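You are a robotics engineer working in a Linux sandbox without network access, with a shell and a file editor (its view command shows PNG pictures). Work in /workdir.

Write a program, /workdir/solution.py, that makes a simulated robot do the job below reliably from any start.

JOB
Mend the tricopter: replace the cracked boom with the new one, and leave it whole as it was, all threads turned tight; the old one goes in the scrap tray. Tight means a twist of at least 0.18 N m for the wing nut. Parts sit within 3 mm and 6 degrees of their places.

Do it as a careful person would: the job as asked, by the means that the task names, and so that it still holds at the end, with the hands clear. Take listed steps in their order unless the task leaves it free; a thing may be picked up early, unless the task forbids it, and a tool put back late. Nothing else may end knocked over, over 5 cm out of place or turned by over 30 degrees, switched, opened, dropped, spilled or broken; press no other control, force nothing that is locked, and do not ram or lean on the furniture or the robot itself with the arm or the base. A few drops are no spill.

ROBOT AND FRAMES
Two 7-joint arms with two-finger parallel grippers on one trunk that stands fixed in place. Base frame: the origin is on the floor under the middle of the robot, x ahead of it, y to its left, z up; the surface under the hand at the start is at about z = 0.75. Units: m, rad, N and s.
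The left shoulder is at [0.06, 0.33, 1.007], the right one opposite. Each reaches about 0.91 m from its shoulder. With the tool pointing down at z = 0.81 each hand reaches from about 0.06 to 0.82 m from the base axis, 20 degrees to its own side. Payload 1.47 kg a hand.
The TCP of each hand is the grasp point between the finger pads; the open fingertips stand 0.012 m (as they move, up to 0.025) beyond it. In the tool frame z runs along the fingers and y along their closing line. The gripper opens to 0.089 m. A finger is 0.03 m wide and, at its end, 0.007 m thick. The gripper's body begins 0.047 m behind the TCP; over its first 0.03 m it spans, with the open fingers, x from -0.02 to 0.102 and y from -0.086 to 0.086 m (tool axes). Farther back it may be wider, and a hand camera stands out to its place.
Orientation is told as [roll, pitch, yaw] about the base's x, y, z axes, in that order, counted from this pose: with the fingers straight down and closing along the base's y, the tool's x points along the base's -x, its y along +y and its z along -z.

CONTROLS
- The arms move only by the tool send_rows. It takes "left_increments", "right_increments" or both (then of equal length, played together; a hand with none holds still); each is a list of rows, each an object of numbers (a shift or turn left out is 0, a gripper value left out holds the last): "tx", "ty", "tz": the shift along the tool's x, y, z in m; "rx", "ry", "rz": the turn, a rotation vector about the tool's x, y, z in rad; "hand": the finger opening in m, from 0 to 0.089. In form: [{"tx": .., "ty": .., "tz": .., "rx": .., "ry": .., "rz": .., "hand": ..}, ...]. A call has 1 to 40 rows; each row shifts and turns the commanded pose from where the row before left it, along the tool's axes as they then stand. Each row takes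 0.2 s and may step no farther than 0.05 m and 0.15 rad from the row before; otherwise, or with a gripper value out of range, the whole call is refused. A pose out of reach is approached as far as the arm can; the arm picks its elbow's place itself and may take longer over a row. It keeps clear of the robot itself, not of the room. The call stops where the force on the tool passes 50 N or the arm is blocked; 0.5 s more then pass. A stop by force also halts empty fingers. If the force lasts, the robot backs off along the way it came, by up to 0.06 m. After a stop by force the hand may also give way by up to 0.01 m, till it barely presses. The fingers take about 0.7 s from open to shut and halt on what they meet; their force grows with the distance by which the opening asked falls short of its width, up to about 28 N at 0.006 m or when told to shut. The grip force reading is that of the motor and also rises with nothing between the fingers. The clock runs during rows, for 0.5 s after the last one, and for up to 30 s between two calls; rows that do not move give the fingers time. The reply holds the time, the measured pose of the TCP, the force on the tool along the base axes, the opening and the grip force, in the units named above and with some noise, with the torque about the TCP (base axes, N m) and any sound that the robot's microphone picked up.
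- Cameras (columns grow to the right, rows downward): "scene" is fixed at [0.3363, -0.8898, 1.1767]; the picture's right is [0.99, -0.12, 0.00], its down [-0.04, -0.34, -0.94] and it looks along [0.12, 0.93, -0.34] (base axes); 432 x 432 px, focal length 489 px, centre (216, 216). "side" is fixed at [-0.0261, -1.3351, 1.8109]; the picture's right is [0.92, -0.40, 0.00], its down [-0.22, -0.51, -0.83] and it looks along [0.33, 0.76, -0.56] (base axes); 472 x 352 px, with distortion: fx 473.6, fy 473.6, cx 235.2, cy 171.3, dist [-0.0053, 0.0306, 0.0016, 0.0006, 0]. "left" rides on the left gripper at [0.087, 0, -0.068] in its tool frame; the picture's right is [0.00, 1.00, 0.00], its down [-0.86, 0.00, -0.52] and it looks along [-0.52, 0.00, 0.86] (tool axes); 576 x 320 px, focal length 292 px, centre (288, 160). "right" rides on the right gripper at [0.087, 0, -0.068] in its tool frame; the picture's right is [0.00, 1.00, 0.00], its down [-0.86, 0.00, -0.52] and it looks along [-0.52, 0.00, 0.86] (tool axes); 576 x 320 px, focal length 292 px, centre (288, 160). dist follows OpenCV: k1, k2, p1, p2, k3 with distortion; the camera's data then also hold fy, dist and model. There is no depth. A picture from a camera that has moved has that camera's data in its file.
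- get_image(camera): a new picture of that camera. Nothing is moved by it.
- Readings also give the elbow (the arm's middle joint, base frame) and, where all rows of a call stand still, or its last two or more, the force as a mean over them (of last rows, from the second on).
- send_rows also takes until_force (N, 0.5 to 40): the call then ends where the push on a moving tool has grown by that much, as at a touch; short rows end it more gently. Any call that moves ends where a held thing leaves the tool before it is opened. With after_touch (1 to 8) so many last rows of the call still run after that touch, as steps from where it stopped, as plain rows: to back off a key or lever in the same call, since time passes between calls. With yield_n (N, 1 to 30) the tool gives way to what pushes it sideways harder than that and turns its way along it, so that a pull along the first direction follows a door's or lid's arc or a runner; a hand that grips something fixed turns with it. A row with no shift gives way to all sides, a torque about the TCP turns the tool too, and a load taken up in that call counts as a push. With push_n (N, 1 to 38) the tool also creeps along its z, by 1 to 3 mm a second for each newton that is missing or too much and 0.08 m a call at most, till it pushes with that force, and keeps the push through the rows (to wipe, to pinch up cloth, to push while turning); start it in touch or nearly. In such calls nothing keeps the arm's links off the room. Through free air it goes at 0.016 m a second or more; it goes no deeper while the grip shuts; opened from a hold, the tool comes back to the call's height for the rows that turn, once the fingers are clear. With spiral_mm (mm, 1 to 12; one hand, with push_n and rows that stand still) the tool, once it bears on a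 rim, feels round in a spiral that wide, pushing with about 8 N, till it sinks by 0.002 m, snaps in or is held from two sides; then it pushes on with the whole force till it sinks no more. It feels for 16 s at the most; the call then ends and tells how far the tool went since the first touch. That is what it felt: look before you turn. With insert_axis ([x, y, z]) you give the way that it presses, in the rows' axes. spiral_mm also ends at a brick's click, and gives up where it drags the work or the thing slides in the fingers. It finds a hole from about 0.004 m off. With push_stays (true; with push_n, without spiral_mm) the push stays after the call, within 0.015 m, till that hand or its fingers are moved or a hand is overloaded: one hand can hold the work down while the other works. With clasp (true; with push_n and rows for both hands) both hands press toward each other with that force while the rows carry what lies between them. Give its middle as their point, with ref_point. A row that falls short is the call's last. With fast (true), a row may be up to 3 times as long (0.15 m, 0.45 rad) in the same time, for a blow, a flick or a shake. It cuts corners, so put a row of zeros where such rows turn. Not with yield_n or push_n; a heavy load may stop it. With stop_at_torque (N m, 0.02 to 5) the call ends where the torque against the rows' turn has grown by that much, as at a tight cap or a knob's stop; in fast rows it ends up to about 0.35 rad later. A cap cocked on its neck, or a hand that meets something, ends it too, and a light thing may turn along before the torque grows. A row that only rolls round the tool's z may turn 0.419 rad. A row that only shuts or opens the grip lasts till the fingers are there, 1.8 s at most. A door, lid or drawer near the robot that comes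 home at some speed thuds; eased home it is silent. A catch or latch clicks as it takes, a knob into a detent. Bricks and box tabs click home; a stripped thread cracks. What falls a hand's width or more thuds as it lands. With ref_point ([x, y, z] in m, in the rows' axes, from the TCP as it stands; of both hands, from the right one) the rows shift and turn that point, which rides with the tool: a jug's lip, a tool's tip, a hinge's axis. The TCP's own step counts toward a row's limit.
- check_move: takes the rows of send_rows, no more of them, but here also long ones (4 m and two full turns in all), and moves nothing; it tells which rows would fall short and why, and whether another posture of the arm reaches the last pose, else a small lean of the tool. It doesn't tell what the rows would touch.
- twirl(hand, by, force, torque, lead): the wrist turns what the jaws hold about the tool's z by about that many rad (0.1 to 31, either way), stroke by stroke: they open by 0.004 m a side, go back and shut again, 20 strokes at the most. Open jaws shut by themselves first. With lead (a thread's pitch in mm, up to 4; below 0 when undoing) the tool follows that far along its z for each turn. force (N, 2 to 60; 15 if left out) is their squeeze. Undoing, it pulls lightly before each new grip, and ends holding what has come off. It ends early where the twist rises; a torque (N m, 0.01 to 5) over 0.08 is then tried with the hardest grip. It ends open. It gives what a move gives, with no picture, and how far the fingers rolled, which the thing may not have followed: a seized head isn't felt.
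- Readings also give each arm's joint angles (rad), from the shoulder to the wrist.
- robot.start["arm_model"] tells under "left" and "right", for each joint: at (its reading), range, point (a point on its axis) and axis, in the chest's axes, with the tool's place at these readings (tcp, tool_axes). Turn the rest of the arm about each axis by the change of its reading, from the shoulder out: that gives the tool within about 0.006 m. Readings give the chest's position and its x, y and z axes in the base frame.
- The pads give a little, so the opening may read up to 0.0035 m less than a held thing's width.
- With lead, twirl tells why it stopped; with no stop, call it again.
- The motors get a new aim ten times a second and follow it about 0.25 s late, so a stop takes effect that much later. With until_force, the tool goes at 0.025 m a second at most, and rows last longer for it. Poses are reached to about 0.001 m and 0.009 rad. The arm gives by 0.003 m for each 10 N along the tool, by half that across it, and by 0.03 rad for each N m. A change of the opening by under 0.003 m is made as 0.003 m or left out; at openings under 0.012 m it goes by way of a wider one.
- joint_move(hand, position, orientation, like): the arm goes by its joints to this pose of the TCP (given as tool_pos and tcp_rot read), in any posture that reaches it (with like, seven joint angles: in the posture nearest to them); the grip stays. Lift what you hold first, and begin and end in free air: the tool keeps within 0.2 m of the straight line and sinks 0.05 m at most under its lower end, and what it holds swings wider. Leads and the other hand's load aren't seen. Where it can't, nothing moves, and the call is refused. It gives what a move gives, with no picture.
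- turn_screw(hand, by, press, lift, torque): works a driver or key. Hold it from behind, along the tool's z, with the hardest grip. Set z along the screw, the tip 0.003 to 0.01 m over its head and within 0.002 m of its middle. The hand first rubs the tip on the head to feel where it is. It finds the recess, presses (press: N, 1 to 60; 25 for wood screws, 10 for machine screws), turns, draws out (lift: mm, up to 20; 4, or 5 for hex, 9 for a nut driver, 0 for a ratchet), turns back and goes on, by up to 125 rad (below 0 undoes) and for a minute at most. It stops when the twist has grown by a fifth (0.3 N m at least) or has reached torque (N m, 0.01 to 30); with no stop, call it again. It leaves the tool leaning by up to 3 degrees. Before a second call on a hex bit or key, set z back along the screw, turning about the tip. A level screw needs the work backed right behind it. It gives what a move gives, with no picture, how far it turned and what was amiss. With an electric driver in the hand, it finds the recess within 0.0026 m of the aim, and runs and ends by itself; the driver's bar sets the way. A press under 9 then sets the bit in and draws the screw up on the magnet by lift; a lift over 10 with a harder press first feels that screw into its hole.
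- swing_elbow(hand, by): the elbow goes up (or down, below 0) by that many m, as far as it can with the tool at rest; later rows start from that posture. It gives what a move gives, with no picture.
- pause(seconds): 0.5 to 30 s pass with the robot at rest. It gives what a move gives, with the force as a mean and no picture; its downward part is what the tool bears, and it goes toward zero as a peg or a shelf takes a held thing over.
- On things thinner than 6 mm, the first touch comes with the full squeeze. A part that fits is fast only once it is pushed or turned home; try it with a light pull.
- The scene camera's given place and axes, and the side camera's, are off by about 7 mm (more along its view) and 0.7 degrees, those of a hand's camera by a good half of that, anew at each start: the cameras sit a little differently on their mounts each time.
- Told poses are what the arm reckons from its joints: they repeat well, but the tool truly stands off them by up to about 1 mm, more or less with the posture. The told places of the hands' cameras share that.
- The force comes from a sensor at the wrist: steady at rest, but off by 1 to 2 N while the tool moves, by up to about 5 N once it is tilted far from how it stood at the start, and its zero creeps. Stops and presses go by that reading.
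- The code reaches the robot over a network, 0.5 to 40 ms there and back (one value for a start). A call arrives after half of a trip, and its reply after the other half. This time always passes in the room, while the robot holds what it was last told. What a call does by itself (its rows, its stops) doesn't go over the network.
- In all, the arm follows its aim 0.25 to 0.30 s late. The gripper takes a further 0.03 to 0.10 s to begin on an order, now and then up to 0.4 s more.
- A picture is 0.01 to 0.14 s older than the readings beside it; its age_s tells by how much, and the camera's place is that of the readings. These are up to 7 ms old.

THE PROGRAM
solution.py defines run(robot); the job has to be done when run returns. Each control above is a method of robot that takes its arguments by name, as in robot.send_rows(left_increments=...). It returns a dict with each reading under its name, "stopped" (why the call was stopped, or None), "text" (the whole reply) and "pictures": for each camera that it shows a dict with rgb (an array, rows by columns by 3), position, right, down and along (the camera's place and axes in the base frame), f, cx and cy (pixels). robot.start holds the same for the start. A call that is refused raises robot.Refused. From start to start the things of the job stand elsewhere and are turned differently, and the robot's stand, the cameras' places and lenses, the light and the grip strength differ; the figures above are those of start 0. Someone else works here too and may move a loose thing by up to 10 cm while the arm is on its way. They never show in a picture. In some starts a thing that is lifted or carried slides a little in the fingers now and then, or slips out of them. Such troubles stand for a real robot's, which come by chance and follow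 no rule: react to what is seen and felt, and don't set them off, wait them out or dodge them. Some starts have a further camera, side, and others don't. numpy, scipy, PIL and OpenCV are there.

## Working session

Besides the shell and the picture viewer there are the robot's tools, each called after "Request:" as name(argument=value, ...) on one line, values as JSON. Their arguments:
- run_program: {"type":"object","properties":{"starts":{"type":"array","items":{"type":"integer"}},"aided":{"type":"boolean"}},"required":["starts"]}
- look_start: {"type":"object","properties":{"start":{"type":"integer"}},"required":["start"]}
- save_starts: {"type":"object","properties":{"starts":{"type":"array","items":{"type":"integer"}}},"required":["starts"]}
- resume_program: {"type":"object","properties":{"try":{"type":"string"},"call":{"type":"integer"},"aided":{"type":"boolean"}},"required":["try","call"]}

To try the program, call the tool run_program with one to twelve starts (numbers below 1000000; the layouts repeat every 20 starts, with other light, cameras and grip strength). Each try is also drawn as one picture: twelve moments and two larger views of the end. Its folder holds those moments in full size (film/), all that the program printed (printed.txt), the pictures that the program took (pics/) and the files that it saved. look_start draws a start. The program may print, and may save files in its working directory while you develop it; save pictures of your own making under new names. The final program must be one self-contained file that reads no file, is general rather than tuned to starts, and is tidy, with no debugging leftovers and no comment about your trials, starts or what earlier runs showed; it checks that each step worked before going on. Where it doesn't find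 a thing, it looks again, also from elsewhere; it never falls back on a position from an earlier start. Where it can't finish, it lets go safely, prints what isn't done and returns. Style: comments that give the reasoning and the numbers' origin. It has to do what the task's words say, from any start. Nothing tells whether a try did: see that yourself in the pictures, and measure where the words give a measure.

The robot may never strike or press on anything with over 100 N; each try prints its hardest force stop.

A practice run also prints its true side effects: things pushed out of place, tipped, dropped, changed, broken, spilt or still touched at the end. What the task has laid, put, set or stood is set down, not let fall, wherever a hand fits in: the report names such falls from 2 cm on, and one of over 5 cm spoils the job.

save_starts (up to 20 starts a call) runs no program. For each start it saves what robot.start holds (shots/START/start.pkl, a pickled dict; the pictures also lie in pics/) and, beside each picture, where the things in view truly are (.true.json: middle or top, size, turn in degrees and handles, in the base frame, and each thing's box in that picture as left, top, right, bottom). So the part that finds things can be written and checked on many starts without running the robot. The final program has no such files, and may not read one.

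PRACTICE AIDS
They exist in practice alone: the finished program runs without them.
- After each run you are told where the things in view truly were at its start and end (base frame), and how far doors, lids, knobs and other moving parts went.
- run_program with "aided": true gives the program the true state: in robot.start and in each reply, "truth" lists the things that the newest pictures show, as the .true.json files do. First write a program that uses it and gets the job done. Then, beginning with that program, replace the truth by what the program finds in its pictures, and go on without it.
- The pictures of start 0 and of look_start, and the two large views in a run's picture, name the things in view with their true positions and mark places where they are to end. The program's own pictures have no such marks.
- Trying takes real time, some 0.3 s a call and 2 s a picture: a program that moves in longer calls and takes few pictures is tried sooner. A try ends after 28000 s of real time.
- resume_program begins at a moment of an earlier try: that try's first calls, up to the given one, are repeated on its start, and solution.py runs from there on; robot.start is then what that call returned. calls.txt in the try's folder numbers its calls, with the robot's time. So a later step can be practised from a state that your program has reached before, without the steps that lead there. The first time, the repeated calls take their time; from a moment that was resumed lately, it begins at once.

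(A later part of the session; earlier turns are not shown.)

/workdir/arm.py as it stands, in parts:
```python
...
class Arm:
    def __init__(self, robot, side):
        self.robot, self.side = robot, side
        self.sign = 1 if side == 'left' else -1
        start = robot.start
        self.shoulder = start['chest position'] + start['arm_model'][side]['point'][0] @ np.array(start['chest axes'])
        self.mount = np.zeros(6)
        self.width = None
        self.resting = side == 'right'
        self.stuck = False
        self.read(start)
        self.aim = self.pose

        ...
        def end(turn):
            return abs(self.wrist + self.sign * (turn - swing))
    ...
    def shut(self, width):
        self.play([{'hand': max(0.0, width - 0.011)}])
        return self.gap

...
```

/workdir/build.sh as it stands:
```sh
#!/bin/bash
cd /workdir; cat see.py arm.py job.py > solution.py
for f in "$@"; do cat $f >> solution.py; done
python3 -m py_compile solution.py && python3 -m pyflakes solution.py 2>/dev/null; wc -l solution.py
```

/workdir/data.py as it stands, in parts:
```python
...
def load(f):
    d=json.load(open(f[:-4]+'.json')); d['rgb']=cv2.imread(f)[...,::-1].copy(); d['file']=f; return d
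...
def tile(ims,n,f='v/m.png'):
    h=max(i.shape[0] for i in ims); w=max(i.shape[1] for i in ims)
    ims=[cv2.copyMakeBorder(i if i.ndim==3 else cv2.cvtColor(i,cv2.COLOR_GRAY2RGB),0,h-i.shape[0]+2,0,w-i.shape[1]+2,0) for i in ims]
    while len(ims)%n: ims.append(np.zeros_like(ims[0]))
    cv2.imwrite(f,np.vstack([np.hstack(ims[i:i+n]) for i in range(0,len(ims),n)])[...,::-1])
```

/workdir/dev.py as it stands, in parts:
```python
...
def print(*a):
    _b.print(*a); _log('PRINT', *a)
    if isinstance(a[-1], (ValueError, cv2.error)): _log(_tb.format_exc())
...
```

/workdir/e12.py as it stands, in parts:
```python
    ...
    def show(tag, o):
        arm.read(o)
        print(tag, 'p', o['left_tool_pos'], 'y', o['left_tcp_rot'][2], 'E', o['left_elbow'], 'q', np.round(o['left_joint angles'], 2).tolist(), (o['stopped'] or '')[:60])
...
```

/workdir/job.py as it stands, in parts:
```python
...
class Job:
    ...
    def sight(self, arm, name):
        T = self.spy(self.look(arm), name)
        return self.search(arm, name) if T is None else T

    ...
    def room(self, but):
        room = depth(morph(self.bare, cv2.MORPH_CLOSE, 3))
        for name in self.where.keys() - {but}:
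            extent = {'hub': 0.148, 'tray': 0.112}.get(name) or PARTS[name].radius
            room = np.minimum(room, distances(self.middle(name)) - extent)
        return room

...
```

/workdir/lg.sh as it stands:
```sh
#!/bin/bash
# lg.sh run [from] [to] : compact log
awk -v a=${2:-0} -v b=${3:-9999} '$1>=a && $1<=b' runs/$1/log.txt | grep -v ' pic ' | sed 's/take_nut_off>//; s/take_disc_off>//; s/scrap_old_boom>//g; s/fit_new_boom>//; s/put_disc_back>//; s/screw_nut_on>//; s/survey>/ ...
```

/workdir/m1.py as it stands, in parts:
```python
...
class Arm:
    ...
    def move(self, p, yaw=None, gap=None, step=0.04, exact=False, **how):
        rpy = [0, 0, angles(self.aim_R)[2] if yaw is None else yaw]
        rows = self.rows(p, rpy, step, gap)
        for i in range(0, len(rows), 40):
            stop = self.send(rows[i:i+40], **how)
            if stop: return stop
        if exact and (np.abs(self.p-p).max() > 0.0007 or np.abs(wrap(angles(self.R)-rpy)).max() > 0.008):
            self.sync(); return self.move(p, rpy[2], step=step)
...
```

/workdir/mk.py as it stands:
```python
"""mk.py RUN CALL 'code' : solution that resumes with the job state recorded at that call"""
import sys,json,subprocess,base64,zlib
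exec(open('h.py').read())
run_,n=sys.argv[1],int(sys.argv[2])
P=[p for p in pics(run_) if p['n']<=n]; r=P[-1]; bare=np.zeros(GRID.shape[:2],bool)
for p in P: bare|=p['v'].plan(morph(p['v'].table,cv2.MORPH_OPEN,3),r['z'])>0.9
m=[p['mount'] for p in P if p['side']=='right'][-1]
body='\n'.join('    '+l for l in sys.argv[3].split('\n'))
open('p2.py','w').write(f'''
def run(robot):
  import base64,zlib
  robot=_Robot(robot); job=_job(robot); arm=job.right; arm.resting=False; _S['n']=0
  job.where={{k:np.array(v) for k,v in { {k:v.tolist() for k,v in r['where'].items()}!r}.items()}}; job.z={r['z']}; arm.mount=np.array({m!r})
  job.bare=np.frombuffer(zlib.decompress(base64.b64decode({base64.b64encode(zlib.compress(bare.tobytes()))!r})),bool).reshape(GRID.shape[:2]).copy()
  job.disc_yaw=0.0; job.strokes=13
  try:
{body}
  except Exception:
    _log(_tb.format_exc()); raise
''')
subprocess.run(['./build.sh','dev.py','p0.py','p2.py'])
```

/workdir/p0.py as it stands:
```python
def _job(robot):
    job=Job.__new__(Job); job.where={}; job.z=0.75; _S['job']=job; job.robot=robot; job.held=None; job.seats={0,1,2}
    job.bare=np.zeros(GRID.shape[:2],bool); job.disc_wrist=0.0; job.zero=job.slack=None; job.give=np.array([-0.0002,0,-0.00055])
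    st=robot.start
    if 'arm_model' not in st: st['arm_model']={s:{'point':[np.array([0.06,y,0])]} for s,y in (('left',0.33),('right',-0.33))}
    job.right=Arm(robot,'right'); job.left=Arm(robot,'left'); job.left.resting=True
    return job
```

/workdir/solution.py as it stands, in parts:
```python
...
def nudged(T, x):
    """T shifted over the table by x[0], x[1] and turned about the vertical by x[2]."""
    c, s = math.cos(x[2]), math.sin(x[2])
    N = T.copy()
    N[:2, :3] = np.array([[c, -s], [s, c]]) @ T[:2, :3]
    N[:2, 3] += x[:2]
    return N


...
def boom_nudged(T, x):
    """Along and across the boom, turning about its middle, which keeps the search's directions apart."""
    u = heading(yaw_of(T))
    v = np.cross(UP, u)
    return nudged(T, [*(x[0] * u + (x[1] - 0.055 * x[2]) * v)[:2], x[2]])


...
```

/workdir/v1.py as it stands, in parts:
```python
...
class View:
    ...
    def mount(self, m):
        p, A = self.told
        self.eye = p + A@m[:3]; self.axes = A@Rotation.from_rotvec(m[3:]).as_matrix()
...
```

```bash
cd /workdir && W=150 ./lg.sh 045_start28 | grep -v "around [0-9]" | head -50; python3 mk.py 036_start14 142 "job.seats={1,2}
job.persist(job.scrap_old_boom)"; grep -E "^ *1(38|39|40|41|42) " runs/036_start14/log.txt | cut -c1-120
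```

```text
 1 332 r fetch>reach_for 17 p [0.5913,-0.2174,0.8542] y -2.932 q7 -0.054 F [0.3,0.2,-0.3] T -0.01 g 0.0753 
 3 332 spy clamp disc None truth [ 0.606 -0.224 0.777] tilt 90 z [0.739,0.816]
 6 337 spy clamp disc None truth [ 0.606 -0.224 0.777] tilt 90 z [0.739,0.816]
 9 341 spy clamp disc None truth [ 0.606 -0.224 0.777] tilt 90 z [0.739,0.816]
 12 345 spy clamp disc None truth [ 0.606 -0.224 0.777] tilt 90 z [0.739,0.816]
 15 349 spy clamp disc None truth [ 0.606 -0.224 0.777] tilt 90 z [0.739,0.816]
 16 354 r fetch>reach_for>sight>search>rescue 18 p [0.6134,-0.2152,0.8544] y -2.789 q7 -0.157 F [-0.1,0.2,-0.1] T 0.0 g 0.0481 
 18 356 r fetch>reach_for>sight>search>rescue 4 p [0.6139,-0.2154,0.854] y -2.791 q7 -0.157 F [0.17,0.31,-0.12] T 0.0 g 0.0481 
 19 360 r fetch>reach_for>sight>search>rescue 16 p [0.6138,-0.2151,0.7815] y -2.791 q7 -0.176 F [0.1,0.2,-0.1] T 0.0 g 0.0481 
 20 363 r fetch>reach_for>sight>search>rescue 11 p [0.6139,-0.2151,0.7816] y -2.792 q7 -0.176 F [0.18,0.08,-0.08] T 0.0 g 0.0119 
 21 364 r fetch>reach_for>sight>search>rescue 5 p [0.6139,-0.2151,0.7904] y -2.791 q7 -0.175 F [-0.1,0.3,-0.6] T -0.01 g 0.0119 
 22 366 r fetch>reach_for>sight>search>rescue 4 p [0.6139,-0.2151,0.7902] y -2.792 q7 -0.175 F [0.02,0.28,-0.56] T -0.01 g 0.0119 
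 23 370 r fetch>reach_for>sight>search>rescue 16 p [0.6142,-0.2154,0.8693] y -2.791 q7 -0.166 F [0.3,0.2,-0.5] T 0.0 g 0.0119 
 24 371 r fetch>reach_for>sight>search>rescue 4 p [0.6373,-0.2976,0.8688] y -2.791 q7 -0.328 F [0.1,0.3,-0.6] T 0.0 g 0.0119 
 26 380 r fetch>reach_for>sight>search>rescue 40 p [0.6373,-0.2975,0.7868] y -2.792 q7 -0.337 F [0.0,0.4,-0.6] T 0.0 g 0.0119 
 27 383 r fetch>reach_for>sight>search>rescue 13 p [0.6375,-0.2974,0.7812] y -2.792 q7 -0.337 F [0.2,0.2,0.2] T 0.0 g 0.0119 STOP stopped in row 10 (r
 28 384 r fetch>reach_for>sight>search>rescue 1 p [0.6373,-0.2974,0.781] y -2.792 q7 -0.337 F [0.15,0.31,-0.26] T -0.01 g 0.0888 
 29 385 r fetch>reach_for>sight>search>rescue 2 p [0.6371,-0.2976,0.8073] y -2.791 q7 -0.333 F [0.1,0.0,-0.6] T -0.01 g 0.0888 
 30 389 r fetch>reach_for>sight>search>rescue 16 p [0.6587,-0.3535,0.8068] y -2.792 q7 -0.435 F [0.1,0.2,-0.5] T -0.01 g 0.0888 
 30 389 rescue clamp disc True
 34 395 spy clamp disc (([ 0.6346,-0.3302, 0.7489]),-24.9,(1.0)) 
 35 399 r fetch>reach_for 17 p [0.6342,-0.3299,0.8545] y -3.136 q7 -0.044 F [0.3,0.0,-0.4] T 0.0 g 0.0748 
 37 400 spy clamp disc (([ 0.634 ,-0.3299, 0.7489]),35.2,(1.0)) 
 38 401 r fetch>reach_for 2 p [0.6343,-0.3297,0.8278] y -3.138 q7 -0.047 F [0.2,0.1,0.0] T -0.01 g 0.0748 
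 39 402 r fetch>reach_for 1 p [0.634,-0.3297,0.8264] y -3.138 q7 -0.047 F [0.2,0.1,-0.3] T 0.01 g 0.0748 
 40 404 r fetch>reach_for 12 p [0.6339,-0.33,0.7732] y 3.137 q7 -0.047 F [0.2,0.3,-0.4] T 0.0 g 0.0748 
 41 404 spy clamp disc (([ 0.6346,-0.3298, 0.7489]),155.0,(1.0)) 
 42 406 r fetch>reach_for 1 p [0.6346,-0.3306,0.7741] y -3.138 q7 -0.054 F [0.1,0.2,-0.2] T 0.0 g 0.0748 
 43 407 r fetch 1 p [0.6346,-0.3305,0.7741] y -3.138 q7 -0.056 F [0.21,0.13,-0.18] T -0.01 g 0.0551 
 43 407 inside clamp disc [ -0.0822 0. -25.1585] -0.43958394391913663
 43 407 PRINT True 0.0551
1908 solution.py
138   222 l scrap_old_boom>fetch>reach_for 11 p [0.5561, -0.1678, 0.8011] y 3.122 q7 0.782 F [0.4, 0.5, 1.4] T -0.02 g 0
139   223 l scrap_old_boom>fetch>reach_for>around 5 p [0.556, -0.1677, 0.8747] y 3.122 q7 0.78 F [0.3, 0.2, 0.3] T -0.02
140   226 l scrap_old_boom>fetch>reach_for>around 12 p [0.541, -0.1398, 0.9592] y -1.58 q7 2.272 F [0.4, 0.3, 0.3] T -0.
142   227 pic scrap_old_boom>fetch>reach_for>around
```

```bash
cd /workdir && M=$(python3 -c "
import json; r=json.load(open('runs/036_start14/rec.json')); print([p['mount'] for p in r if p['side']=='left' and p['n']<=142][-1])"); python3 mk.py 036_start14 142 "job.seats={1,2}; job.right.resting=True; job.left.resting=False; job.left.mount=np.array($M)
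print(job.persist(job.scrap_old_boom))"
```

```text
1908 solution.py
```

Request:
resume_program(try="036_start14", call=141, aided=true)

```text
start 14: the program ran to its end; ended at 360 s after 77 calls; force stops 0; side effects: none; picture: runs/046_start14/film.png
truly, at the start (base frame, m): tricopter hub middle [0.577, -0.171, 0.769], turned -122.0 degrees; boom middle [0.601, -0.395, 0.774], turned -14.0 degrees; boom middle [0.669, -0.229, 0.774], turned -32.0 degrees; boom middle [0.604, -0.107, 0.774], turned 88.0 degrees; clamp disc middle [0.601, -0.187, 0.774], turned -122.0 degrees; wing nut middle [0.601, -0.187, 0.791], turned -122.0 degrees; cracked boom middle [0.531, -0.224, 0.774], turned -152.0 degrees; tri scrap top [0.638, 0.18, 0.754], turned -77.0 degrees; scrap tray middle [0.638, 0.18, 0.765], turned -77.0 degrees
truly, at the end (base frame, m): tricopter hub middle [0.578, -0.171, 0.769], turned -123.0 degrees; boom middle [0.601, -0.395, 0.774], turned -14.0 degrees; boom middle [0.67, -0.23, 0.774], turned -32.0 degrees; boom middle [0.605, -0.108, 0.774], turned 89.0 degrees; clamp disc middle [0.445, -0.455, 0.756], turned -167.0 degrees; wing nut middle [0.446, -0.341, 0.761], turned 179.0 degrees; cracked boom middle [0.654, 0.187, 0.765], turned 102.0 degrees; tri scrap top [0.638, 0.18, 0.754], turned -77.0 degrees; scrap tray middle [0.638, 0.18, 0.765], turned -77.0 degrees; leaflet middle [0.899, -0.167, 0.883], turned -96.0 degrees
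True
```

```bash
cd /workdir && W=150 ./lg.sh 046_start14 | grep -v "around [0-9]" | head -60
```

```text
 1 230 l joint pass_on>fetch>reach_for>withdraw [0.3783,0.2982,1.2006] E [-0.015,0.2971,1.293] [-0.26 -0.45 0.24 1.78 0.1 1.8 2.15] 
 2 232 r joint pass_on>fetch>reach_for [0.557,-0.1676,0.9153] E [0.171,-0.294,1.281] [ 0.3 0.22 0.01 1.92 -0. 1. 0.34] 
 3 233 r pass_on>fetch>reach_for 2 p [0.5548,-0.1683,0.8544] y 3.131 q7 0.328 F [0.0,0.0,-0.2] T -0.02 g 0.0359 
 4 233 spy old boom None truth [ 0.5894 -0.1782 0.767 ] tilt 96 z [0.745,0.79]
 8 238 spy old boom None truth [ 0.5894 -0.1782 0.767 ] tilt 96 z [0.745,0.79]
 11 242 spy old boom None truth [ 0.5894 -0.1782 0.767 ] tilt 96 z [0.745,0.79]
 14 247 spy old boom None truth [ 0.5894 -0.1782 0.767 ] tilt 96 z [0.745,0.79]
 17 251 spy old boom None truth [ 0.5894 -0.1782 0.767 ] tilt 96 z [0.745,0.79]
 18 258 r pass_on>fetch>reach_for>sight>search>rescue 22 p [0.5766,-0.1884,0.8554] y 2.793 q7 0.572 F [0.1,0.3,0.0] T 0.0 g 0.0296 
 20 260 r pass_on>fetch>reach_for>sight>search>rescue 4 p [0.5767,-0.1884,0.8554] y 2.796 q7 0.569 F [0.12,0.32,-0.04] T 0.0 g 0.0296 
 21 263 r pass_on>fetch>reach_for>sight>search>rescue 13 p [0.5763,-0.1883,0.795] y 2.796 q7 0.557 F [0.0,0.1,0.1] T 0.0 g 0.0296 
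 22 265 r pass_on>fetch>reach_for>sight>search>rescue 5 p [0.5762,-0.1887,0.795] y 2.796 q7 0.555 F [-0.04,-0.11,0.06] T 0.02 g 0.0181 
 23 266 r pass_on>fetch>reach_for>sight>search>rescue 5 p [0.5765,-0.1882,0.8031] y 2.796 q7 0.559 F [0.1,0.1,-0.4] T 0.0 g 0.0176 
 24 268 r pass_on>fetch>reach_for>sight>search>rescue 4 p [0.5765,-0.1884,0.803] y 2.796 q7 0.559 F [0.34,0.05,-0.07] T -0.01 g 0.0176 
 25 271 r pass_on>fetch>reach_for>sight>search>rescue 14 p [0.5767,-0.1883,0.8699] y 2.796 q7 0.574 F [0.2,0.2,-0.7] T -0.01 g 0.0176 
 26 274 r pass_on>fetch>reach_for>sight>search>rescue 10 p [0.4216,-0.0241,0.8711] y 2.796 q7 1.047 F [0.2,0.3,-0.6] T -0.01 g 0.0176 
 28 283 r pass_on>fetch>reach_for>sight>search>rescue 40 p [0.4216,-0.0239,0.7868] y 2.796 q7 1.052 F [0.4,-0.1,0.4] T 0.0 g 0.0176 
 29 286 r pass_on>fetch>reach_for>sight>search>rescue 11 p [0.422,-0.0242,0.7801] y 2.796 q7 1.056 F [0.1,0.1,0.5] T -0.01 g 0.0176 STOP stopped in ro
 30 287 r pass_on>fetch>reach_for>sight>search>rescue 1 p [0.4219,-0.0243,0.7801] y 2.796 q7 1.056 F [0.14,0.19,0.26] T -0.01 g 0.0296 
 30 287 rescue old boom True
 34 292 spy old boom (([ 0.4297,-0.036 , 0.7573]),160.4,(-0.09)) err [ -8.3 -22. ] 0.4 tilt 96 z [0.736,0.786]
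 35 295 r pass_on>fetch>reach_for 9 p [0.3849,-0.0072,0.8551] y 2.8 q7 1.14 F [0.2,0.3,0.0] T -0.01 g 0.0359 
 37 296 spy old boom (([ 0.43 ,-0.0365, 0.7573]),160.2,(-0.09)) err [ -8. -22.5] 0.2 tilt 96 z [0.736,0.786]
 38 297 r pass_on>fetch>reach_for 2 p [0.3861,-0.0075,0.8286] y 2.796 q7 1.148 F [0.1,0.2,0.0] T -0.01 g 0.0359 
 39 300 r pass_on>fetch>reach_for 12 p [0.3859,-0.0082,0.7768] y 2.796 q7 1.168 F [0.2,0.2,0.1] T -0.01 g 0.0359 
 40 301 r pass_on>fetch 1 p [0.386,-0.0079,0.7767] y 2.796 q7 1.168 F [0.11,0.13,0.04] T -0.01 g 0.012 
 40 301 inside old boom [-51.1085 0. -19.3694] -8.418829869349942e-17
 41 304 r pass_on>lift 8 p [0.3854,-0.0081,0.8351] y 2.796 q7 1.147 F [0.2,0.2,-0.6] T -0.01 g 0.012 
 42 305 r pass_on>park 5 p [0.485,0.0344,0.8349] y -3.087 q7 0.691 F [0.1,0.2,-0.5] T -0.01 g 0.012 
 44 312 r pass_on>park>set_down 25 p [0.485,0.0354,0.7763] y -3.087 q7 0.7 F [-0.2,-0.3,2.3] T 0.01 g 0.012 
 45 313 r pass_on>park>set_down 1 p [0.485,0.0353,0.7753] y -3.087 q7 0.7 F [0.1,0.28,0.56] T -0.01 g 0.0357 
 46 314 r pass_on>park 4 p [0.4845,0.0346,0.8551] y -3.087 q7 0.688 F [0.1,0.3,-0.1] T -0.01 g 0.0357 
 47 314 spy old boom (([0.536 ,0.0259,0.7573]),-178.2,(-0.09)) err [ 0.5 -24.2] -0.2 tilt 96 z [0.736,0.786]
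 48 315 r fetch>reach_for>withdraw 1 p [0.4844,0.0347,0.8752] y -3.087 q7 0.686 F [0.2,0.3,0.0] T -0.01 g 0.0357 
 49 318 r joint fetch>reach_for>withdraw [0.3404,-0.4838,1.0506] E [-0.0119,-0.2429,1.282] [-0.78 -0.56 0.22 2.3 0.12 1.39 0.56] 
 50 320 l joint fetch>reach_for [0.4843,0.0354,0.9154] E [0.1529,0.2681,1.2829] [ 0.57 0.21 0.04 1.94 -0.01 1. 0.64] 
 51 321 l fetch>reach_for 2 p [0.4853,0.0371,0.8552] y -3.11 q7 0.644 F [0.2,0.4,0.7] T 0.0 g 0.0357 Ey 0.2569 
 52 321 spy old boom (([0.5401,0.0247,0.7573]),-177.9,(-0.09)) err [ 4.6 -25.3] 0.1 tilt 96 z [0.736,0.786]
 53 322 l fetch>reach_for 2 p [0.4896,0.0358,0.8285] y -3.11 q7 0.625 F [0.4,0.2,0.7] T -0.01 g 0.0357 Ey 0.245 
 54 323 l fetch>reach_for 1 p [0.4889,0.0349,0.8273] y -3.101 q7 0.637 F [0.4,0.4,0.6] T -0.01 g 0.0357 Ey 0.244 
 55 326 l fetch>reach_for 12 p [0.4884,0.0351,0.7764] y -3.101 q7 0.635 F [0.2,0.6,0.5] T -0.01 g 0.0357 Ey 0.23 
 56 327 l fetch>reach_for 1 p [0.4895,0.0346,0.7777] y -3.101 q7 0.635 F [0.3,0.5,0.8] T -0.01 g 0.0357 Ey 0.23 
 57 328 l fetch 1 p [0.4895,0.0346,0.7776] y -3.102 q7 0.648 F [0.54,0.53,0.67] T -0.01 g 0.012 Ey 0.2289 
 57 328 inside old boom [-50.116 0. -20.3604] -3.252606517456513e-17
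 58 330 l lift 8 p [0.4887,0.035,0.8361] y -3.102 q7 0.649 F [0.3,0.1,-0.4] T -0.02 g 0.012 Ey 0.246 
 59 333 l across_tray 8 p [0.613,0.1773,0.8367] y -2.918 q7 0.449 F [0.2,0.4,-0.6] T -0.01 g 0.012 Ey 0.269 
 61 334 spy tray (([0.6417,0.1796,0.7502]),-76.6,(1.0)) err [ 3.7 -0.4] 0.4 tilt 0 z [0.75,0.78]
 62 335 l scrap_old_boom 6 p [0.4845,0.135,0.8357] y -3.077 q7 0.496 F [0.3,0.1,-0.1] T -0.02 g 0.012 Ey 0.2841 
 64 339 l scrap_old_boom 12 p [0.4847,0.1341,0.8359] y 1.636 q7 -1.047 F [-0.1,0.2,-0.1] T -0.02 g 0.012 Ey 0.2908 
 66 342 l scrap_old_boom 7 p [0.6436,0.1724,0.8365] y 1.801 q7 -1.072 F [0.3,0.5,-0.1] T -0.02 g 0.012 Ey 0.278 
 68 348 l set_down 23 p [0.6439,0.1726,0.7813] y 1.801 q7 -1.07 F [0.2,0.8,1.1] T -0.02 g 0.012 Ey 0.274 
 69 349 l set_down 1 p [0.644,0.1726,0.7804] y 1.81 q7 -1.061 F [0.37,0.6,0.65] T -0.02 g 0.0359 Ey 0.2729 
 70 351 l across_tray 7 p [0.6433,0.1726,0.8774] y 1.81 q7 -1.059 F [-0.3,0.6,0.2] T -0.02 g 0.0359 Ey 0.2819 
 71 353 l across_tray 5 p [0.4842,0.1347,0.8755] y 1.639 q7 -1.054 F [0.5,0.5,0.5] T -0.01 g 0.0359 Ey 0.2981 
 73 357 l across_tray 12 p [0.485,0.1345,0.8757] y -3.061 q7 0.522 F [0.4,0.4,0.6] T -0.02 g 0.0359 Ey 0.2959 
 75 359 l across_tray 4 p [0.6121,0.1721,0.8766] y -2.906 q7 0.508 F [0.5,0.3,0.7] T -0.02 g 0.0359 Ey 0.2811 
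 77 360 spy tray (([0.6417,0.1796,0.7502]),-77.3,(1.0)) err [ 3.7 -0.4] -0.3 tilt 0 z [0.75,0.78]
 77 360 PRINT True
```

```bash
cd /workdir && cp see.py see_v7.py; cp job.py job_v7.py; cp arm.py arm_v7.py; cat > see.py <<'EOF'
"""Mend the tricopter: swap its cracked boom for the new one.

The three booms sit with a pin each in the hub, under a clamp disc that a wing nut holds down on a stud. So the
order is: nut off, disc off, cracked boom into the scrap tray, new boom in, disc on, nut on and tight.

All places come from the two hand cameras. They give no depth, but the table's height is felt first and the parts'
shapes are known, so a part's outline in one picture fixes its pose. Each part is looked at again just before it is
gripped, and each step is checked by sight or by feel. A step that goes wrong is begun again from what is then seen.

Units are m, rad and N. Sections: frames, the parts, pictures, finding each part, the arms, the job.
"""
import math
from collections import namedtuple

import cv2
import numpy as np
from scipy import ndimage
from scipy.optimize import least_squares
from scipy.spatial.transform import Rotation

# ================================================================ frames
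# A pose is a 4 x 4 matrix in the base frame. A hand's pose follows the robot's roll, pitch and yaw: its z points
# up, against the fingers, its y along their closing line and its x the way that its camera looks.

FLIP = np.diag([-1.0, 1.0, -1.0])       # from a hand's axes to the tool axes that rows are given in
UP = np.array([0.0, 0.0, 1.0])
THIRD = 2 * math.pi / 3


def wrap(angle, period=2 * math.pi):
    return (angle + period / 2) % period - period / 2


def heading(yaw):
    return np.array([math.cos(yaw), math.sin(yaw), 0.0])


def at(p, z):
    """The point over or under p at height z."""
    return np.array([p[0], p[1], z], float)


def apart(a, b):
    """Distance as seen from above."""
    return math.hypot(a[0] - b[0], a[1] - b[1])


def frame(p, yaw=0.0, pitch=0.0, roll=0.0):
    T = np.eye(4)
    T[:3, :3] = Rotation.from_euler('xyz', [roll, pitch, yaw]).as_matrix()
    T[:3, 3] = p
    return T


def turned(yaw):
    return frame((0, 0, 0), yaw)


def place(T, points):
    return np.asarray(points, float) @ T[:3, :3].T + T[:3, 3]


def origin(T):
    return T[:3, 3].copy()


def yaw_of(T):
    return math.atan2(T[1, 0], T[0, 0])


def angles(T):
    """Roll, pitch and yaw."""
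    return Rotation.from_matrix(T[:3, :3]).as_euler('xyz')


def upright(T):
    return T[2, 2] > 0.9


def inverted(T):
    return T[2, 2] < -0.9


def shifted(T, shift):
    return frame(shift) @ T


def raised(T, z):
    return shifted(T, (z - T[2, 3]) * UP)


def relative(A, B):
    return np.linalg.inv(A) @ B


def turn_between(A, B):
    return Rotation.from_matrix(relative(A, B)[:3, :3]).magnitude()


def nudged(T, x):
    """T shifted over the table by x[0], x[1] and turned about the vertical by x[2]."""
    c, s = math.cos(x[2]), math.sin(x[2])
    N = T.copy()
    N[:2, :3] = np.array([[c, -s], [s, c]]) @ T[:2, :3]
    N[:2, 3] += x[:2]
    return N


def box(xs, ys, zs):
    return np.array([(x, y, z) for x in xs for y in ys for z in zs], float)


def ring(radius, z, n, x=0.0, phase=0.0):
    a = phase + np.arange(n) * 2 * math.pi / n
    return np.stack([x + radius * np.cos(a), radius * np.sin(a), np.full(n, float(z))], 1)


def drum(radius, zs, n=16, x=0.0, phase=0.0):
    return np.vstack([ring(radius, z, n, x, phase) for z in zs])


def prism(base, shift):
    """Faces of a convex polygon drawn out along shift, each as (corners, outward normal); the two ends first."""
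    sides = [np.array([a, b, b + shift, a + shift]) for a, b in zip(base, np.roll(base, -1, 0))]
    middle, faces = base.mean(0) + shift / 2, []
    for face in (base, base + shift, *sides):
        normal = np.cross(face[1] - face[0], face[2] - face[1])
        faces.append((face, normal * np.sign(normal @ (face[0] - middle)) / np.linalg.norm(normal)))
    return faces


# ================================================================ the parts
# The numbers here are the kit's dimensions. A part is a few convex pieces, each given by its corners in the part's
# own frame, whose origin lies in the plane that the part stands on.

# The hub is a dark hexagonal plate with the stud in its middle and guide walls round three seats. Its x axis runs
# along the cracked boom's seat; the purple battery sticks out 60 degrees clockwise of that.
DISC_Z, NUT_Z, STUD_Z = 0.018, 0.030, 0.038         # undersides of the fitted disc and nut, and the stud's top
PITCH = 0.001                                       # of the M6 stud
PIN_R = 0.021                                       # from the stud to each boom's pin
PLATE = drum(0.050, (0.0, 0.006), 6, phase=math.pi / 6)
BATTERY = place(turned(-THIRD / 2), box((0.046, 0.1), (-0.02, 0.02), (0.0, 0.032)))
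BATTERY_TOP = place(turned(-THIRD / 2), box(np.arange(0.05, 0.1, 0.004), (-0.01, 0, 0.01), (0.028,)))
GUIDES = [place(turned(k * THIRD), box((0.012, 0.05), (-0.01, 0.01), (0.0, 0.013))) for k in range(3)]
HUB = [PLATE, BATTERY, drum(0.004, (0.0, STUD_Z), 8), *GUIDES]

# A boom is a wooden stick, 12 mm square, that stands on its pin (the origin) and on a foot under the motor. The
# pin's head shows on top as a rivet. From above, the stick's outer end is hidden by black wiring and the motor.
WOOD = box((-0.009, 0.074), (-0.006, 0.006), (0.006, 0.018))
TAIL = box((0.074, 0.125), (-0.006, 0.006), (0.006, 0.018))
NECK = box((0.074, 0.099), (-0.006, 0.006), (0.006, 0.022))
MOTOR = drum(0.014, (0.019, 0.038), 12, x=0.111)
FOOT = box((0.099, 0.123), (-0.017, 0.017), (0.0, 0.006))
BOOM = (WOOD, NECK, MOTOR, FOOT)
RIVET = np.array([0.0, 0.0, 0.018])

# The clamp disc is orange, with six dark dots on either face.
DISC = drum(0.0275, (0.0, 0.012))
DOTS = ring(0.0198, 0.012, 6)

# The wing nut is bright steel: a round body and two flat wings in its x-z plane, 35 mm from tip to tip.
WING = np.array([(7, -2, 3.5), (12.5, -2, 7), (17.6, -2, 13), (17.6, -2, 19.5), (14, -2, 22), (10, -2, 20),
                 (6.7, -2, 12.5)]) / 1000
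NUT_SOLIDS = [prism(ring(0.0083, 0, 12), 0.0115 * UP)] + \
    [prism(WING * (side, 1, 1), np.array([0, 0.004, 0])) for side in (-1, 1)]
NUT = np.vstack([face for solid in NUT_SOLIDS for face, _ in solid[:2]])

# The scrap tray is red.
TRAY_FLOOR = 0.004
TRAY = box((-0.1, 0.1), (-0.05, 0.05), (0.0, 0.03))
TRAY_WALLS = [box((-0.1, 0.1), (0.046 * s, 0.05 * s), (0.0, 0.03)) for s in (-1, 1)] + \
    [box((0.096 * s, 0.1 * s), (-0.05, 0.05), (0.0, 0.03)) for s in (-1, 1)]


def seat(hub, k=0):
    """Pose of a boom that sits in the hub's seat k."""
    return hub @ turned(k * THIRD) @ frame((PIN_R, 0, 0))


def stick(first, last):
    """Points along the top of a boom's stick."""
    return np.linspace((first, 0, 0.017), (last, 0, 0.017), 30)


def lying_boom(side):
    """A boom on its side rests on its inner end, the foot's edge and the motor: rolled 95 degrees, pitched 5."""
    return frame((0, 0, 0.006), 0, -0.085) @ frame((0, 0, 0), roll=side * 1.66) @ frame((0, 0, -0.012))


def standing_nuts(p):
    return [frame(p, yaw) for yaw in np.arange(12) * math.pi / 12]


def inverted_nuts(p):
    """The wings' tops are flat enough for the nut to stand on them."""
    return [T @ frame((0, 0, 0.022), roll=math.pi) for T in standing_nuts(p)]


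def lying_nuts(p):
    """A fallen nut lies on its body, level or rolled 20 degrees onto a wing, or tips to 120 degrees onto both."""
    on_side = frame((0, -0.011, 0.008), roll=-math.pi / 2)
    rests = [on_side @ turned(roll) for roll in (0, 0.35, -0.35)] + [frame((0, -0.011, 0.013), roll=-2.11)]
    return [frame(p, yaw) @ rest for yaw in np.arange(18) * math.pi / 9 for rest in rests]


def fingertip(gap):
    """How far the fingertips stand beyond the TCP. They move on an arc: 12 mm when open, 25 mm when nearly shut."""
    swing = 0.0355 - (0.089 - gap) / 2
    return math.sqrt(0.055 ** 2 - swing ** 2) - 0.030


# ================================================================ pictures

# A hand camera's place and axes (right, down, along) in the tool frame, from the robot's description.
CAMERA_PLACE = np.array([0.087, 0.0, -0.068])
CAMERA_AXES = np.array([[0.0, 1.0, 0.0], [-0.8559, 0.0, -0.5172], [-0.5172, 0.0, 0.8559]]).T
CLIPPED = 249       # with the grain, a channel this near to 255 is overexposed

# A plan of all that the two arms reach, in cells of 5 mm.
CELL = 0.005
GRID = np.stack(np.meshgrid(np.arange(0.1, 1.05, CELL), np.arange(-0.8, 0.7, CELL), [0.0], indexing='ij'), -1)[:, :, 0]


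def distances(a, b=None):
    """For each cell of the plan, the distance to the point a, or to the line from a to b."""
    offset = GRID - at(a, 0)
    if b is not None:
        way = at(b - a, 0)
        offset = offset - np.clip(offset @ way / max(way @ way, 1e-9), 0, 1)[..., None] * way
    return np.linalg.norm(offset, axis=2)


def depth(mask):
    """For each cell of the plan, how far it lies inside the mask."""
    return cv2.distanceTransform(np.pad(mask, 1).astype(np.uint8), cv2.DIST_L2, 5)[1:-1, 1:-1] * CELL


def morph(mask, kind, size):
    return cv2.morphologyEx(mask.astype(np.uint8), kind, np.ones((size, size))) > 0


def blobs(mask, least):
    """Pixels of each connected patch that has at least so many."""
    n, labels, stats, _ = cv2.connectedComponentsWithStats(mask.astype(np.uint8))
    return [np.argwhere(labels == i)[:, ::-1] for i in range(1, n) if stats[i, cv2.CC_STAT_AREA] >= least]


def local_mean(layer, mask, sigma, default):
    """Mean of the masked pixels round each pixel; the default where there are none. Done at 1/8 size for speed."""
    def spread(a):
        small = cv2.resize(np.float32(a), None, fx=0.125, fy=0.125, interpolation=cv2.INTER_AREA)
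        return cv2.resize(cv2.GaussianBlur(small, (0, 0), sigma / 8), layer.shape[::-1])
    return (spread(layer * mask) + 0.01 * default) / (spread(mask) + 0.01)


class View:
    """One picture of a hand camera: its geometry, and its pixels sorted by colour into masks."""

    def __init__(self, picture, mount, gap):
        self.f = picture['f']
        self.centre = np.array([picture['cx'], picture['cy']])
        self.told = np.array(picture['position']), np.array([picture[k] for k in ('right', 'down', 'along')]).T
        self.remount(mount)
        rgb = np.array(picture['rgb'], np.float32)
        self.open = ~self.fingers(gap, rgb.shape[:2])
        blown = rgb[..., 0] >= CLIPPED
        self.glare = blown & (rgb[..., 1] >= CLIPPED)
        self.norm, self.washed_out = self.balance(rgb, blown)
        self.classify(blown)

    def remount(self, mount):
        """Correct the told camera by the shift and the turn (three numbers each) with which it sits on its mount."""
        p, axes = self.told
        self.eye = p + axes @ mount[:3]
        self.axes = axes @ Rotation.from_rotvec(mount[3:]).as_matrix()

    def fingers(self, gap, shape):
        """Mask of the hand's own fingers: a slim tip and a thicker root each, with 3 mm to spare."""
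        mask = np.zeros(shape, np.uint8)
        inner, tip = gap / 2 - 0.003, fingertip(gap)
        for s in (-1, 1):
            for part in (box((-0.018, 0.018), (s * inner, s * (inner + 0.021)), (-0.04, tip + 0.003)),
                         box((-0.018, 0.018), (s * inner, s * (inner + 0.036)), (-0.045, tip - 0.03))):
                q = (part - CAMERA_PLACE) @ CAMERA_AXES
                uv = self.centre + self.f * q[:, :2] / q[:, 2:]
                cv2.fillConvexPoly(mask, cv2.convexHull(uv.astype(np.int32)), 1)
        return mask > 0

    def balance(self, rgb, blown):
        """Take out the colour cast and the uneven light, with the green table top as the grey card.

        The table comes out as (0.83, 1, 0.92), which leaves steel and paper about neutral. Also gives the share
        of the picture in which the light is too strong for colours to be told apart.
        """
        r, g, b = rgb.transpose(2, 0, 1)
        greenish = (g > r) & (g > 1.05 * b) & (g > 50) & (g < CLIPPED)
        tint = np.float32([0.87, 1.0, 0.81])            # the table's green under a lamp, if too little of it shows
        if greenish.sum() > 2000:
            tint = np.median(rgb[greenish] / g[greenish, None], 0)
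        # On the table, green clips first; it is restored from red.
        g[:] = np.where((g >= CLIPPED) & ~blown, np.maximum(g, r / tint[0]), g)
        cloth = (abs(r - tint[0] * g) < 0.06 * g) & (abs(b - tint[2] * g) < 0.06 * g) & (g > 50) & self.open
        light = local_mean(g, cloth, 40, np.median(g[cloth]) if cloth.any() else 155)
        norm = rgb / (light[..., None] * tint * np.float32([1.2, 1.0, 1.09]))
        return norm, np.mean(light * tint[0] > 0.85 * CLIPPED)

    def classify(self, blown):
        """Sort the pixels. Each limit lies about midway between the two materials that it parts.

        Tray, disc and wood are all warm colours and differ in hue, which runs from 0 (red) to 1 (yellow).
        Where red is clipped, a colour reads yellower and paler than it is, so the limits are wider there.
        """
        r, g, b = cv2.GaussianBlur(self.norm, (0, 0), 0.7).transpose(2, 0, 1) + 0.01
        yellowish = blown & (b < 0.85 * g)
        r = np.where(blown, np.maximum(r, g), r)
        sat, hue = (r - b) / r, (g - b) / np.maximum(r - b, 1e-3)
        green = (g - r) / np.maximum(g, 0.3) / 0.167    # 1 on the table, in shadow too, and 0 on grey
        self.table = (green > 0.55) & (abs(b / g - 0.917) < 0.1) & (g > 0.33)
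        vivid = (r - b > 0.1) | yellowish
        self.wood = (vivid & (sat > 0.2) & (hue > 0.46) & (hue < 0.95)) | (yellowish & (g > 0.9))
        self.red = vivid & ((sat > 0.42) | blown & (sat > 0.25)) & (hue <= 0.04 + 0.2 * sat)
        self.orange = (vivid & (sat > 0.42) & (hue <= 0.46) | yellowish & (g < 1.1)) & ~self.red
        self.purple = (b > 1.35 * g) & (r > 1.1 * g) & (b > 0.3)
        plain = ~(self.table | vivid | self.purple | self.glare) & self.open
        self.dark = plain & (g < 0.6)
        self.pale = plain & (g > 0.45) & (abs(green) < 0.55)
        self.timber = self.wood | self.glare            # lit wood is the first thing to turn white

    def pixels(self, points):
        q = (np.asarray(points) - self.eye) @ self.axes
        return self.centre + self.f * q[..., :2] / np.maximum(q[..., 2:], 0.02)

    def onto(self, uv, z):
        """Where the rays through these pixels meet the height z."""
        d = (np.asarray(uv, float) - self.centre) / self.f
        d = np.concatenate([d, np.ones_like(d[..., :1])], -1) @ self.axes.T
        return self.eye + d * (z - self.eye[2]) / np.minimum(d[..., 2:], -0.05)

    def sample(self, layer, uv, border=cv2.BORDER_CONSTANT):
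        uv = np.asarray(uv, np.float32)
        flat = uv.reshape(-1, uv.shape[-2], 2)
        out = cv2.remap(np.asarray(layer, np.float32), flat[..., 0], flat[..., 1], cv2.INTER_LINEAR, borderMode=border)
        return out.reshape(uv.shape[:-1])

    def share(self, mask, points):
        """Share of the points that show in the mask."""
        return float(self.sample(mask, self.pixels(points)).mean())

    def on_table(self, points):
        """Share of bare table among those of the points that are in sight."""
        return self.share(self.table & self.open, points) / max(0.25, self.share(self.open, points))

    def patch(self, centre, half, step):
        """A level square of points and their pixels: sampled there, a picture looks as from straight above."""
        s = np.arange(-round(half / step), round(half / step) + 1) * step
        points = np.stack([*np.meshgrid(centre[0] + s, centre[1] + s), np.full((len(s), len(s)), centre[2])], -1)
        return points, self.pixels(points)

    def plan(self, layer, z):
        return self.sample(layer, self.pixels(GRID + z * UP))

    def hull(self, points):
        """The points' pixels, and the indices of those that form their outline."""
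        uv = self.pixels(points)
        return uv, cv2.convexHull(uv.astype(np.float32), returnPoints=False)[:, 0]

    def outline(self, T, pieces, border=0):
        """Mask of the pieces at pose T, on a canvas that is wider than the picture by the border."""
        mask = np.zeros(np.add(self.table.shape, 2 * border), np.uint8)
        for piece in pieces:
            uv, hull = self.hull(place(T, piece))
            cv2.fillConvexPoly(mask, np.round(np.clip(uv[hull], -2000, 2000) + border).astype(np.int32), 1)
        return mask > 0

    def filled(self, mask, T, pieces):
        """Share of the pieces' outline that the mask fills."""
        inside = self.outline(T, pieces) & self.open
        return (mask & inside).sum() / max(1, inside.sum())

    def shown(self, T, pieces):
        """Share of the pieces' outline that is in the picture and not behind a finger."""
        return (self.outline(T, pieces) & self.open).sum() / max(1, self.outline(T, pieces, 300).sum())

    def snugness(self, T, pieces, margin=0.008):
        """Overlap (0 to 1) of the pieces' outline with whatever is not table within the margin of it.

        A real part is surrounded by table and scores high. Its printed picture on the leaflet is not.
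        """
        inside = self.outline(T, pieces)
        near = morph(inside, cv2.MORPH_DILATE, 2 * round(margin * self.f / np.linalg.norm(self.eye - origin(T))) + 1)
        inside, thing = inside & self.open, ~self.table & self.open & near
        return (inside & thing).sum() / max(1, (inside | thing).sum())


class Evidence:
    """A picture of weights for (+) and against (-) a piece; called with the piece's corners, it sums them over it.

    With running sums along the rows, only the rim has to be visited (Green's theorem). That is fast, and smooth
    to a fraction of a pixel.
    """

    def __init__(self, view, weight):
        self.view = view
        self.sums = np.cumsum(np.pad(np.asarray(weight, np.float32), 1), 1)

    def __call__(self, corners):
        uv, hull = self.view.hull(corners)
        step = np.roll(uv[hull], -1, 0) - uv[hull]
        n = int(min(60, max(3, np.abs(step[:, 1]).max() / 2)))
        rim = uv[hull, None] + (np.arange(n)[:, None] + 0.5) / n * step[:, None] + (0.5, 1.0)
        return float(self.view.sample(self.sums, rim, cv2.BORDER_REPLICATE).mean(1) @ step[:, 1])


def climb(score, start, steps, rounds, move=nudged):
    """Pattern search for the best (score, pose): try a step each way, and halve the steps when none helps."""
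    x, steps = np.zeros(len(steps)), np.diag(steps)
    best = score(start)
    for _ in range(rounds):
        for _ in range(25):
            before = best
            for step in (*steps, *-steps):
                value = score(move(start, x + step))
                if value > best + 1e-6:
                    best, x = value, x + step
            if best == before:
                break
        steps = steps / 2
    return best, move(start, x)


def best_of(fits):
    return max(fits, key=lambda fit: fit[0])[1]


def solve(misses, x):
    """Least squares on misses in pixels; those far over 0.7 px count as outliers."""
    return least_squares(misses, x, x_scale=0.01, loss='cauchy', f_scale=0.7).x


# ================================================================ finding the clamp disc

def dark_dots(view, near):
    """Middles of the dark spots in orange within 42 mm of a point, taken to lie at its height."""
    points, uv = view.patch(near, 0.042, 0.0004)
    bright = cv2.GaussianBlur(view.sample(view.norm[..., 0] + view.norm[..., 1], uv), (0, 0), 1.0)
    orange = view.sample(view.orange, uv)
    # A dot is darker than the whole of a ring 4 mm (10 steps) round it. No edge or shadow is.
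    shifts = [(round(10 * math.sin(a)), round(10 * math.cos(a))) for a in np.arange(12) * math.pi / 6]
    around = np.min([np.roll(bright, s, (0, 1)) for s in shifts], 0)
    within = np.min([np.roll(orange, s, (0, 1)) for s in shifts], 0) > 0.5
    dip = cv2.GaussianBlur(np.clip(1 - bright / np.maximum(around, 0.1), 0, 0.3) * within, (0, 0), 2.0)
    dots = []
    for i, j in np.argwhere((dip == cv2.dilate(dip, np.ones((9, 9)))) & (dip > 0.03)):
        if 8 < min(i, j) and max(i, j) < len(bright) - 9:
            window = np.s_[i - 8:i + 9, j - 8:j + 9]
            weight = around[i, j] - bright[window]
            weight = np.clip(weight - 0.35 * weight.max(), 1e-9, None)
            dots.append((weight[..., None] * points[window]).sum((0, 1)) / weight.sum())
    return np.array(dots)


def match_dots(view, near):
    """The disc's hexagon through four or more dots, as (pose, dots of the model, their pixels), or None.

    The wing nut may hide two of the six. Each pair of dots, one to three corners apart, proposes a hexagon.
    """
    dots = dark_dots(view, near)
    best = (3.0, None)
    for a in dots:
        for b in dots:
            for corners in (1, 2, 3):
                c = (a + b) / 2 + np.cross(UP, b - a) / 2 / math.tan(corners * math.pi / 6)
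                if abs(apart(a, c) / DOTS[0, 0] - 1) > 0.2 or apart(c, near) > 0.016:
                    continue
                T = frame(c - (0, 0, DOTS[0, 2]), math.atan2(a[1] - c[1], a[0] - c[0]))
                gaps = np.linalg.norm(place(T, ring(apart(a, c), DOTS[0, 2], 6))[:, None] - dots, axis=2)
                hit = gaps.min(1) < 0.0025
                score = hit.sum() - 100 * gaps.min(1)[hit].sum()
                if score > best[0]:
                    best = score, (T, DOTS[hit], view.pixels(dots[gaps.argmin(1)[hit]]))
    return best[1]


def orange_spots(view, z):
    """Middles of the orange patches that have about the disc's size if they lie at height z."""
    found = []
    for blob in blobs(morph(view.orange, cv2.MORPH_OPEN, 3), 120):
        (x, y), radius = cv2.minEnclosingCircle(view.onto(blob, z)[:, :2].astype(np.float32) * 1000)
        if 20 < radius < 42:
            found.append(np.array([x / 1000, y / 1000, z]))
    return found


def find_disc(view, z, prior=None):
    """The disc lying flat with its underside at z, as (pose, dots of the model, their pixels), or None."""
    for near in orange_spots(view, z + 0.01) + ([] if prior is None else [origin(prior)]):
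        found = match_dots(view, at(near, z + DOTS[0, 2]))
        if found:
            T, dots, uv = found
            x = solve(lambda x: (view.pixels(place(nudged(T, x), dots)) - uv).ravel(), np.zeros(3))
            return nudged(T, x), dots, uv
    return None


# ================================================================ finding booms

def boom_score(view):
    """A function that rates a boom's pose: wood or red tape over the stick, black over the motor's end."""
    other = view.table | view.purple | view.orange & ~view.wood
    wood = Evidence(view, 1.0 * (view.timber | view.red) + 0.6 * view.pale - other - 0.4 * view.dark)
    black = Evidence(view, 0.4 * view.open + 0.5 * view.dark - 1.4 * (view.table | view.purple))

    def score(T):
        middle = black(place(T, NECK)) if upright(T) else wood(place(T, TAIL))
        return wood(place(T, WOOD)) + 0.6 * middle + 0.8 * black(place(T, MOTOR)) + 0.4 * black(place(T, FOOT))
    return score


def boom_nudged(T, x):
    """Along and across the boom, turning about its middle, which keeps the search's directions apart."""
    u = heading(yaw_of(T))
    v = np.cross(UP, u)
    return nudged(T, [*(x[0] * u + (x[1] - 0.055 * x[2]) * v)[:2], x[2]])


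def boom_quality(view, T):
    """From 0 to 1: is this a whole boom, with table on both sides, and the right colours in the right places?"""
    level = frame(origin(T), yaw_of(T))
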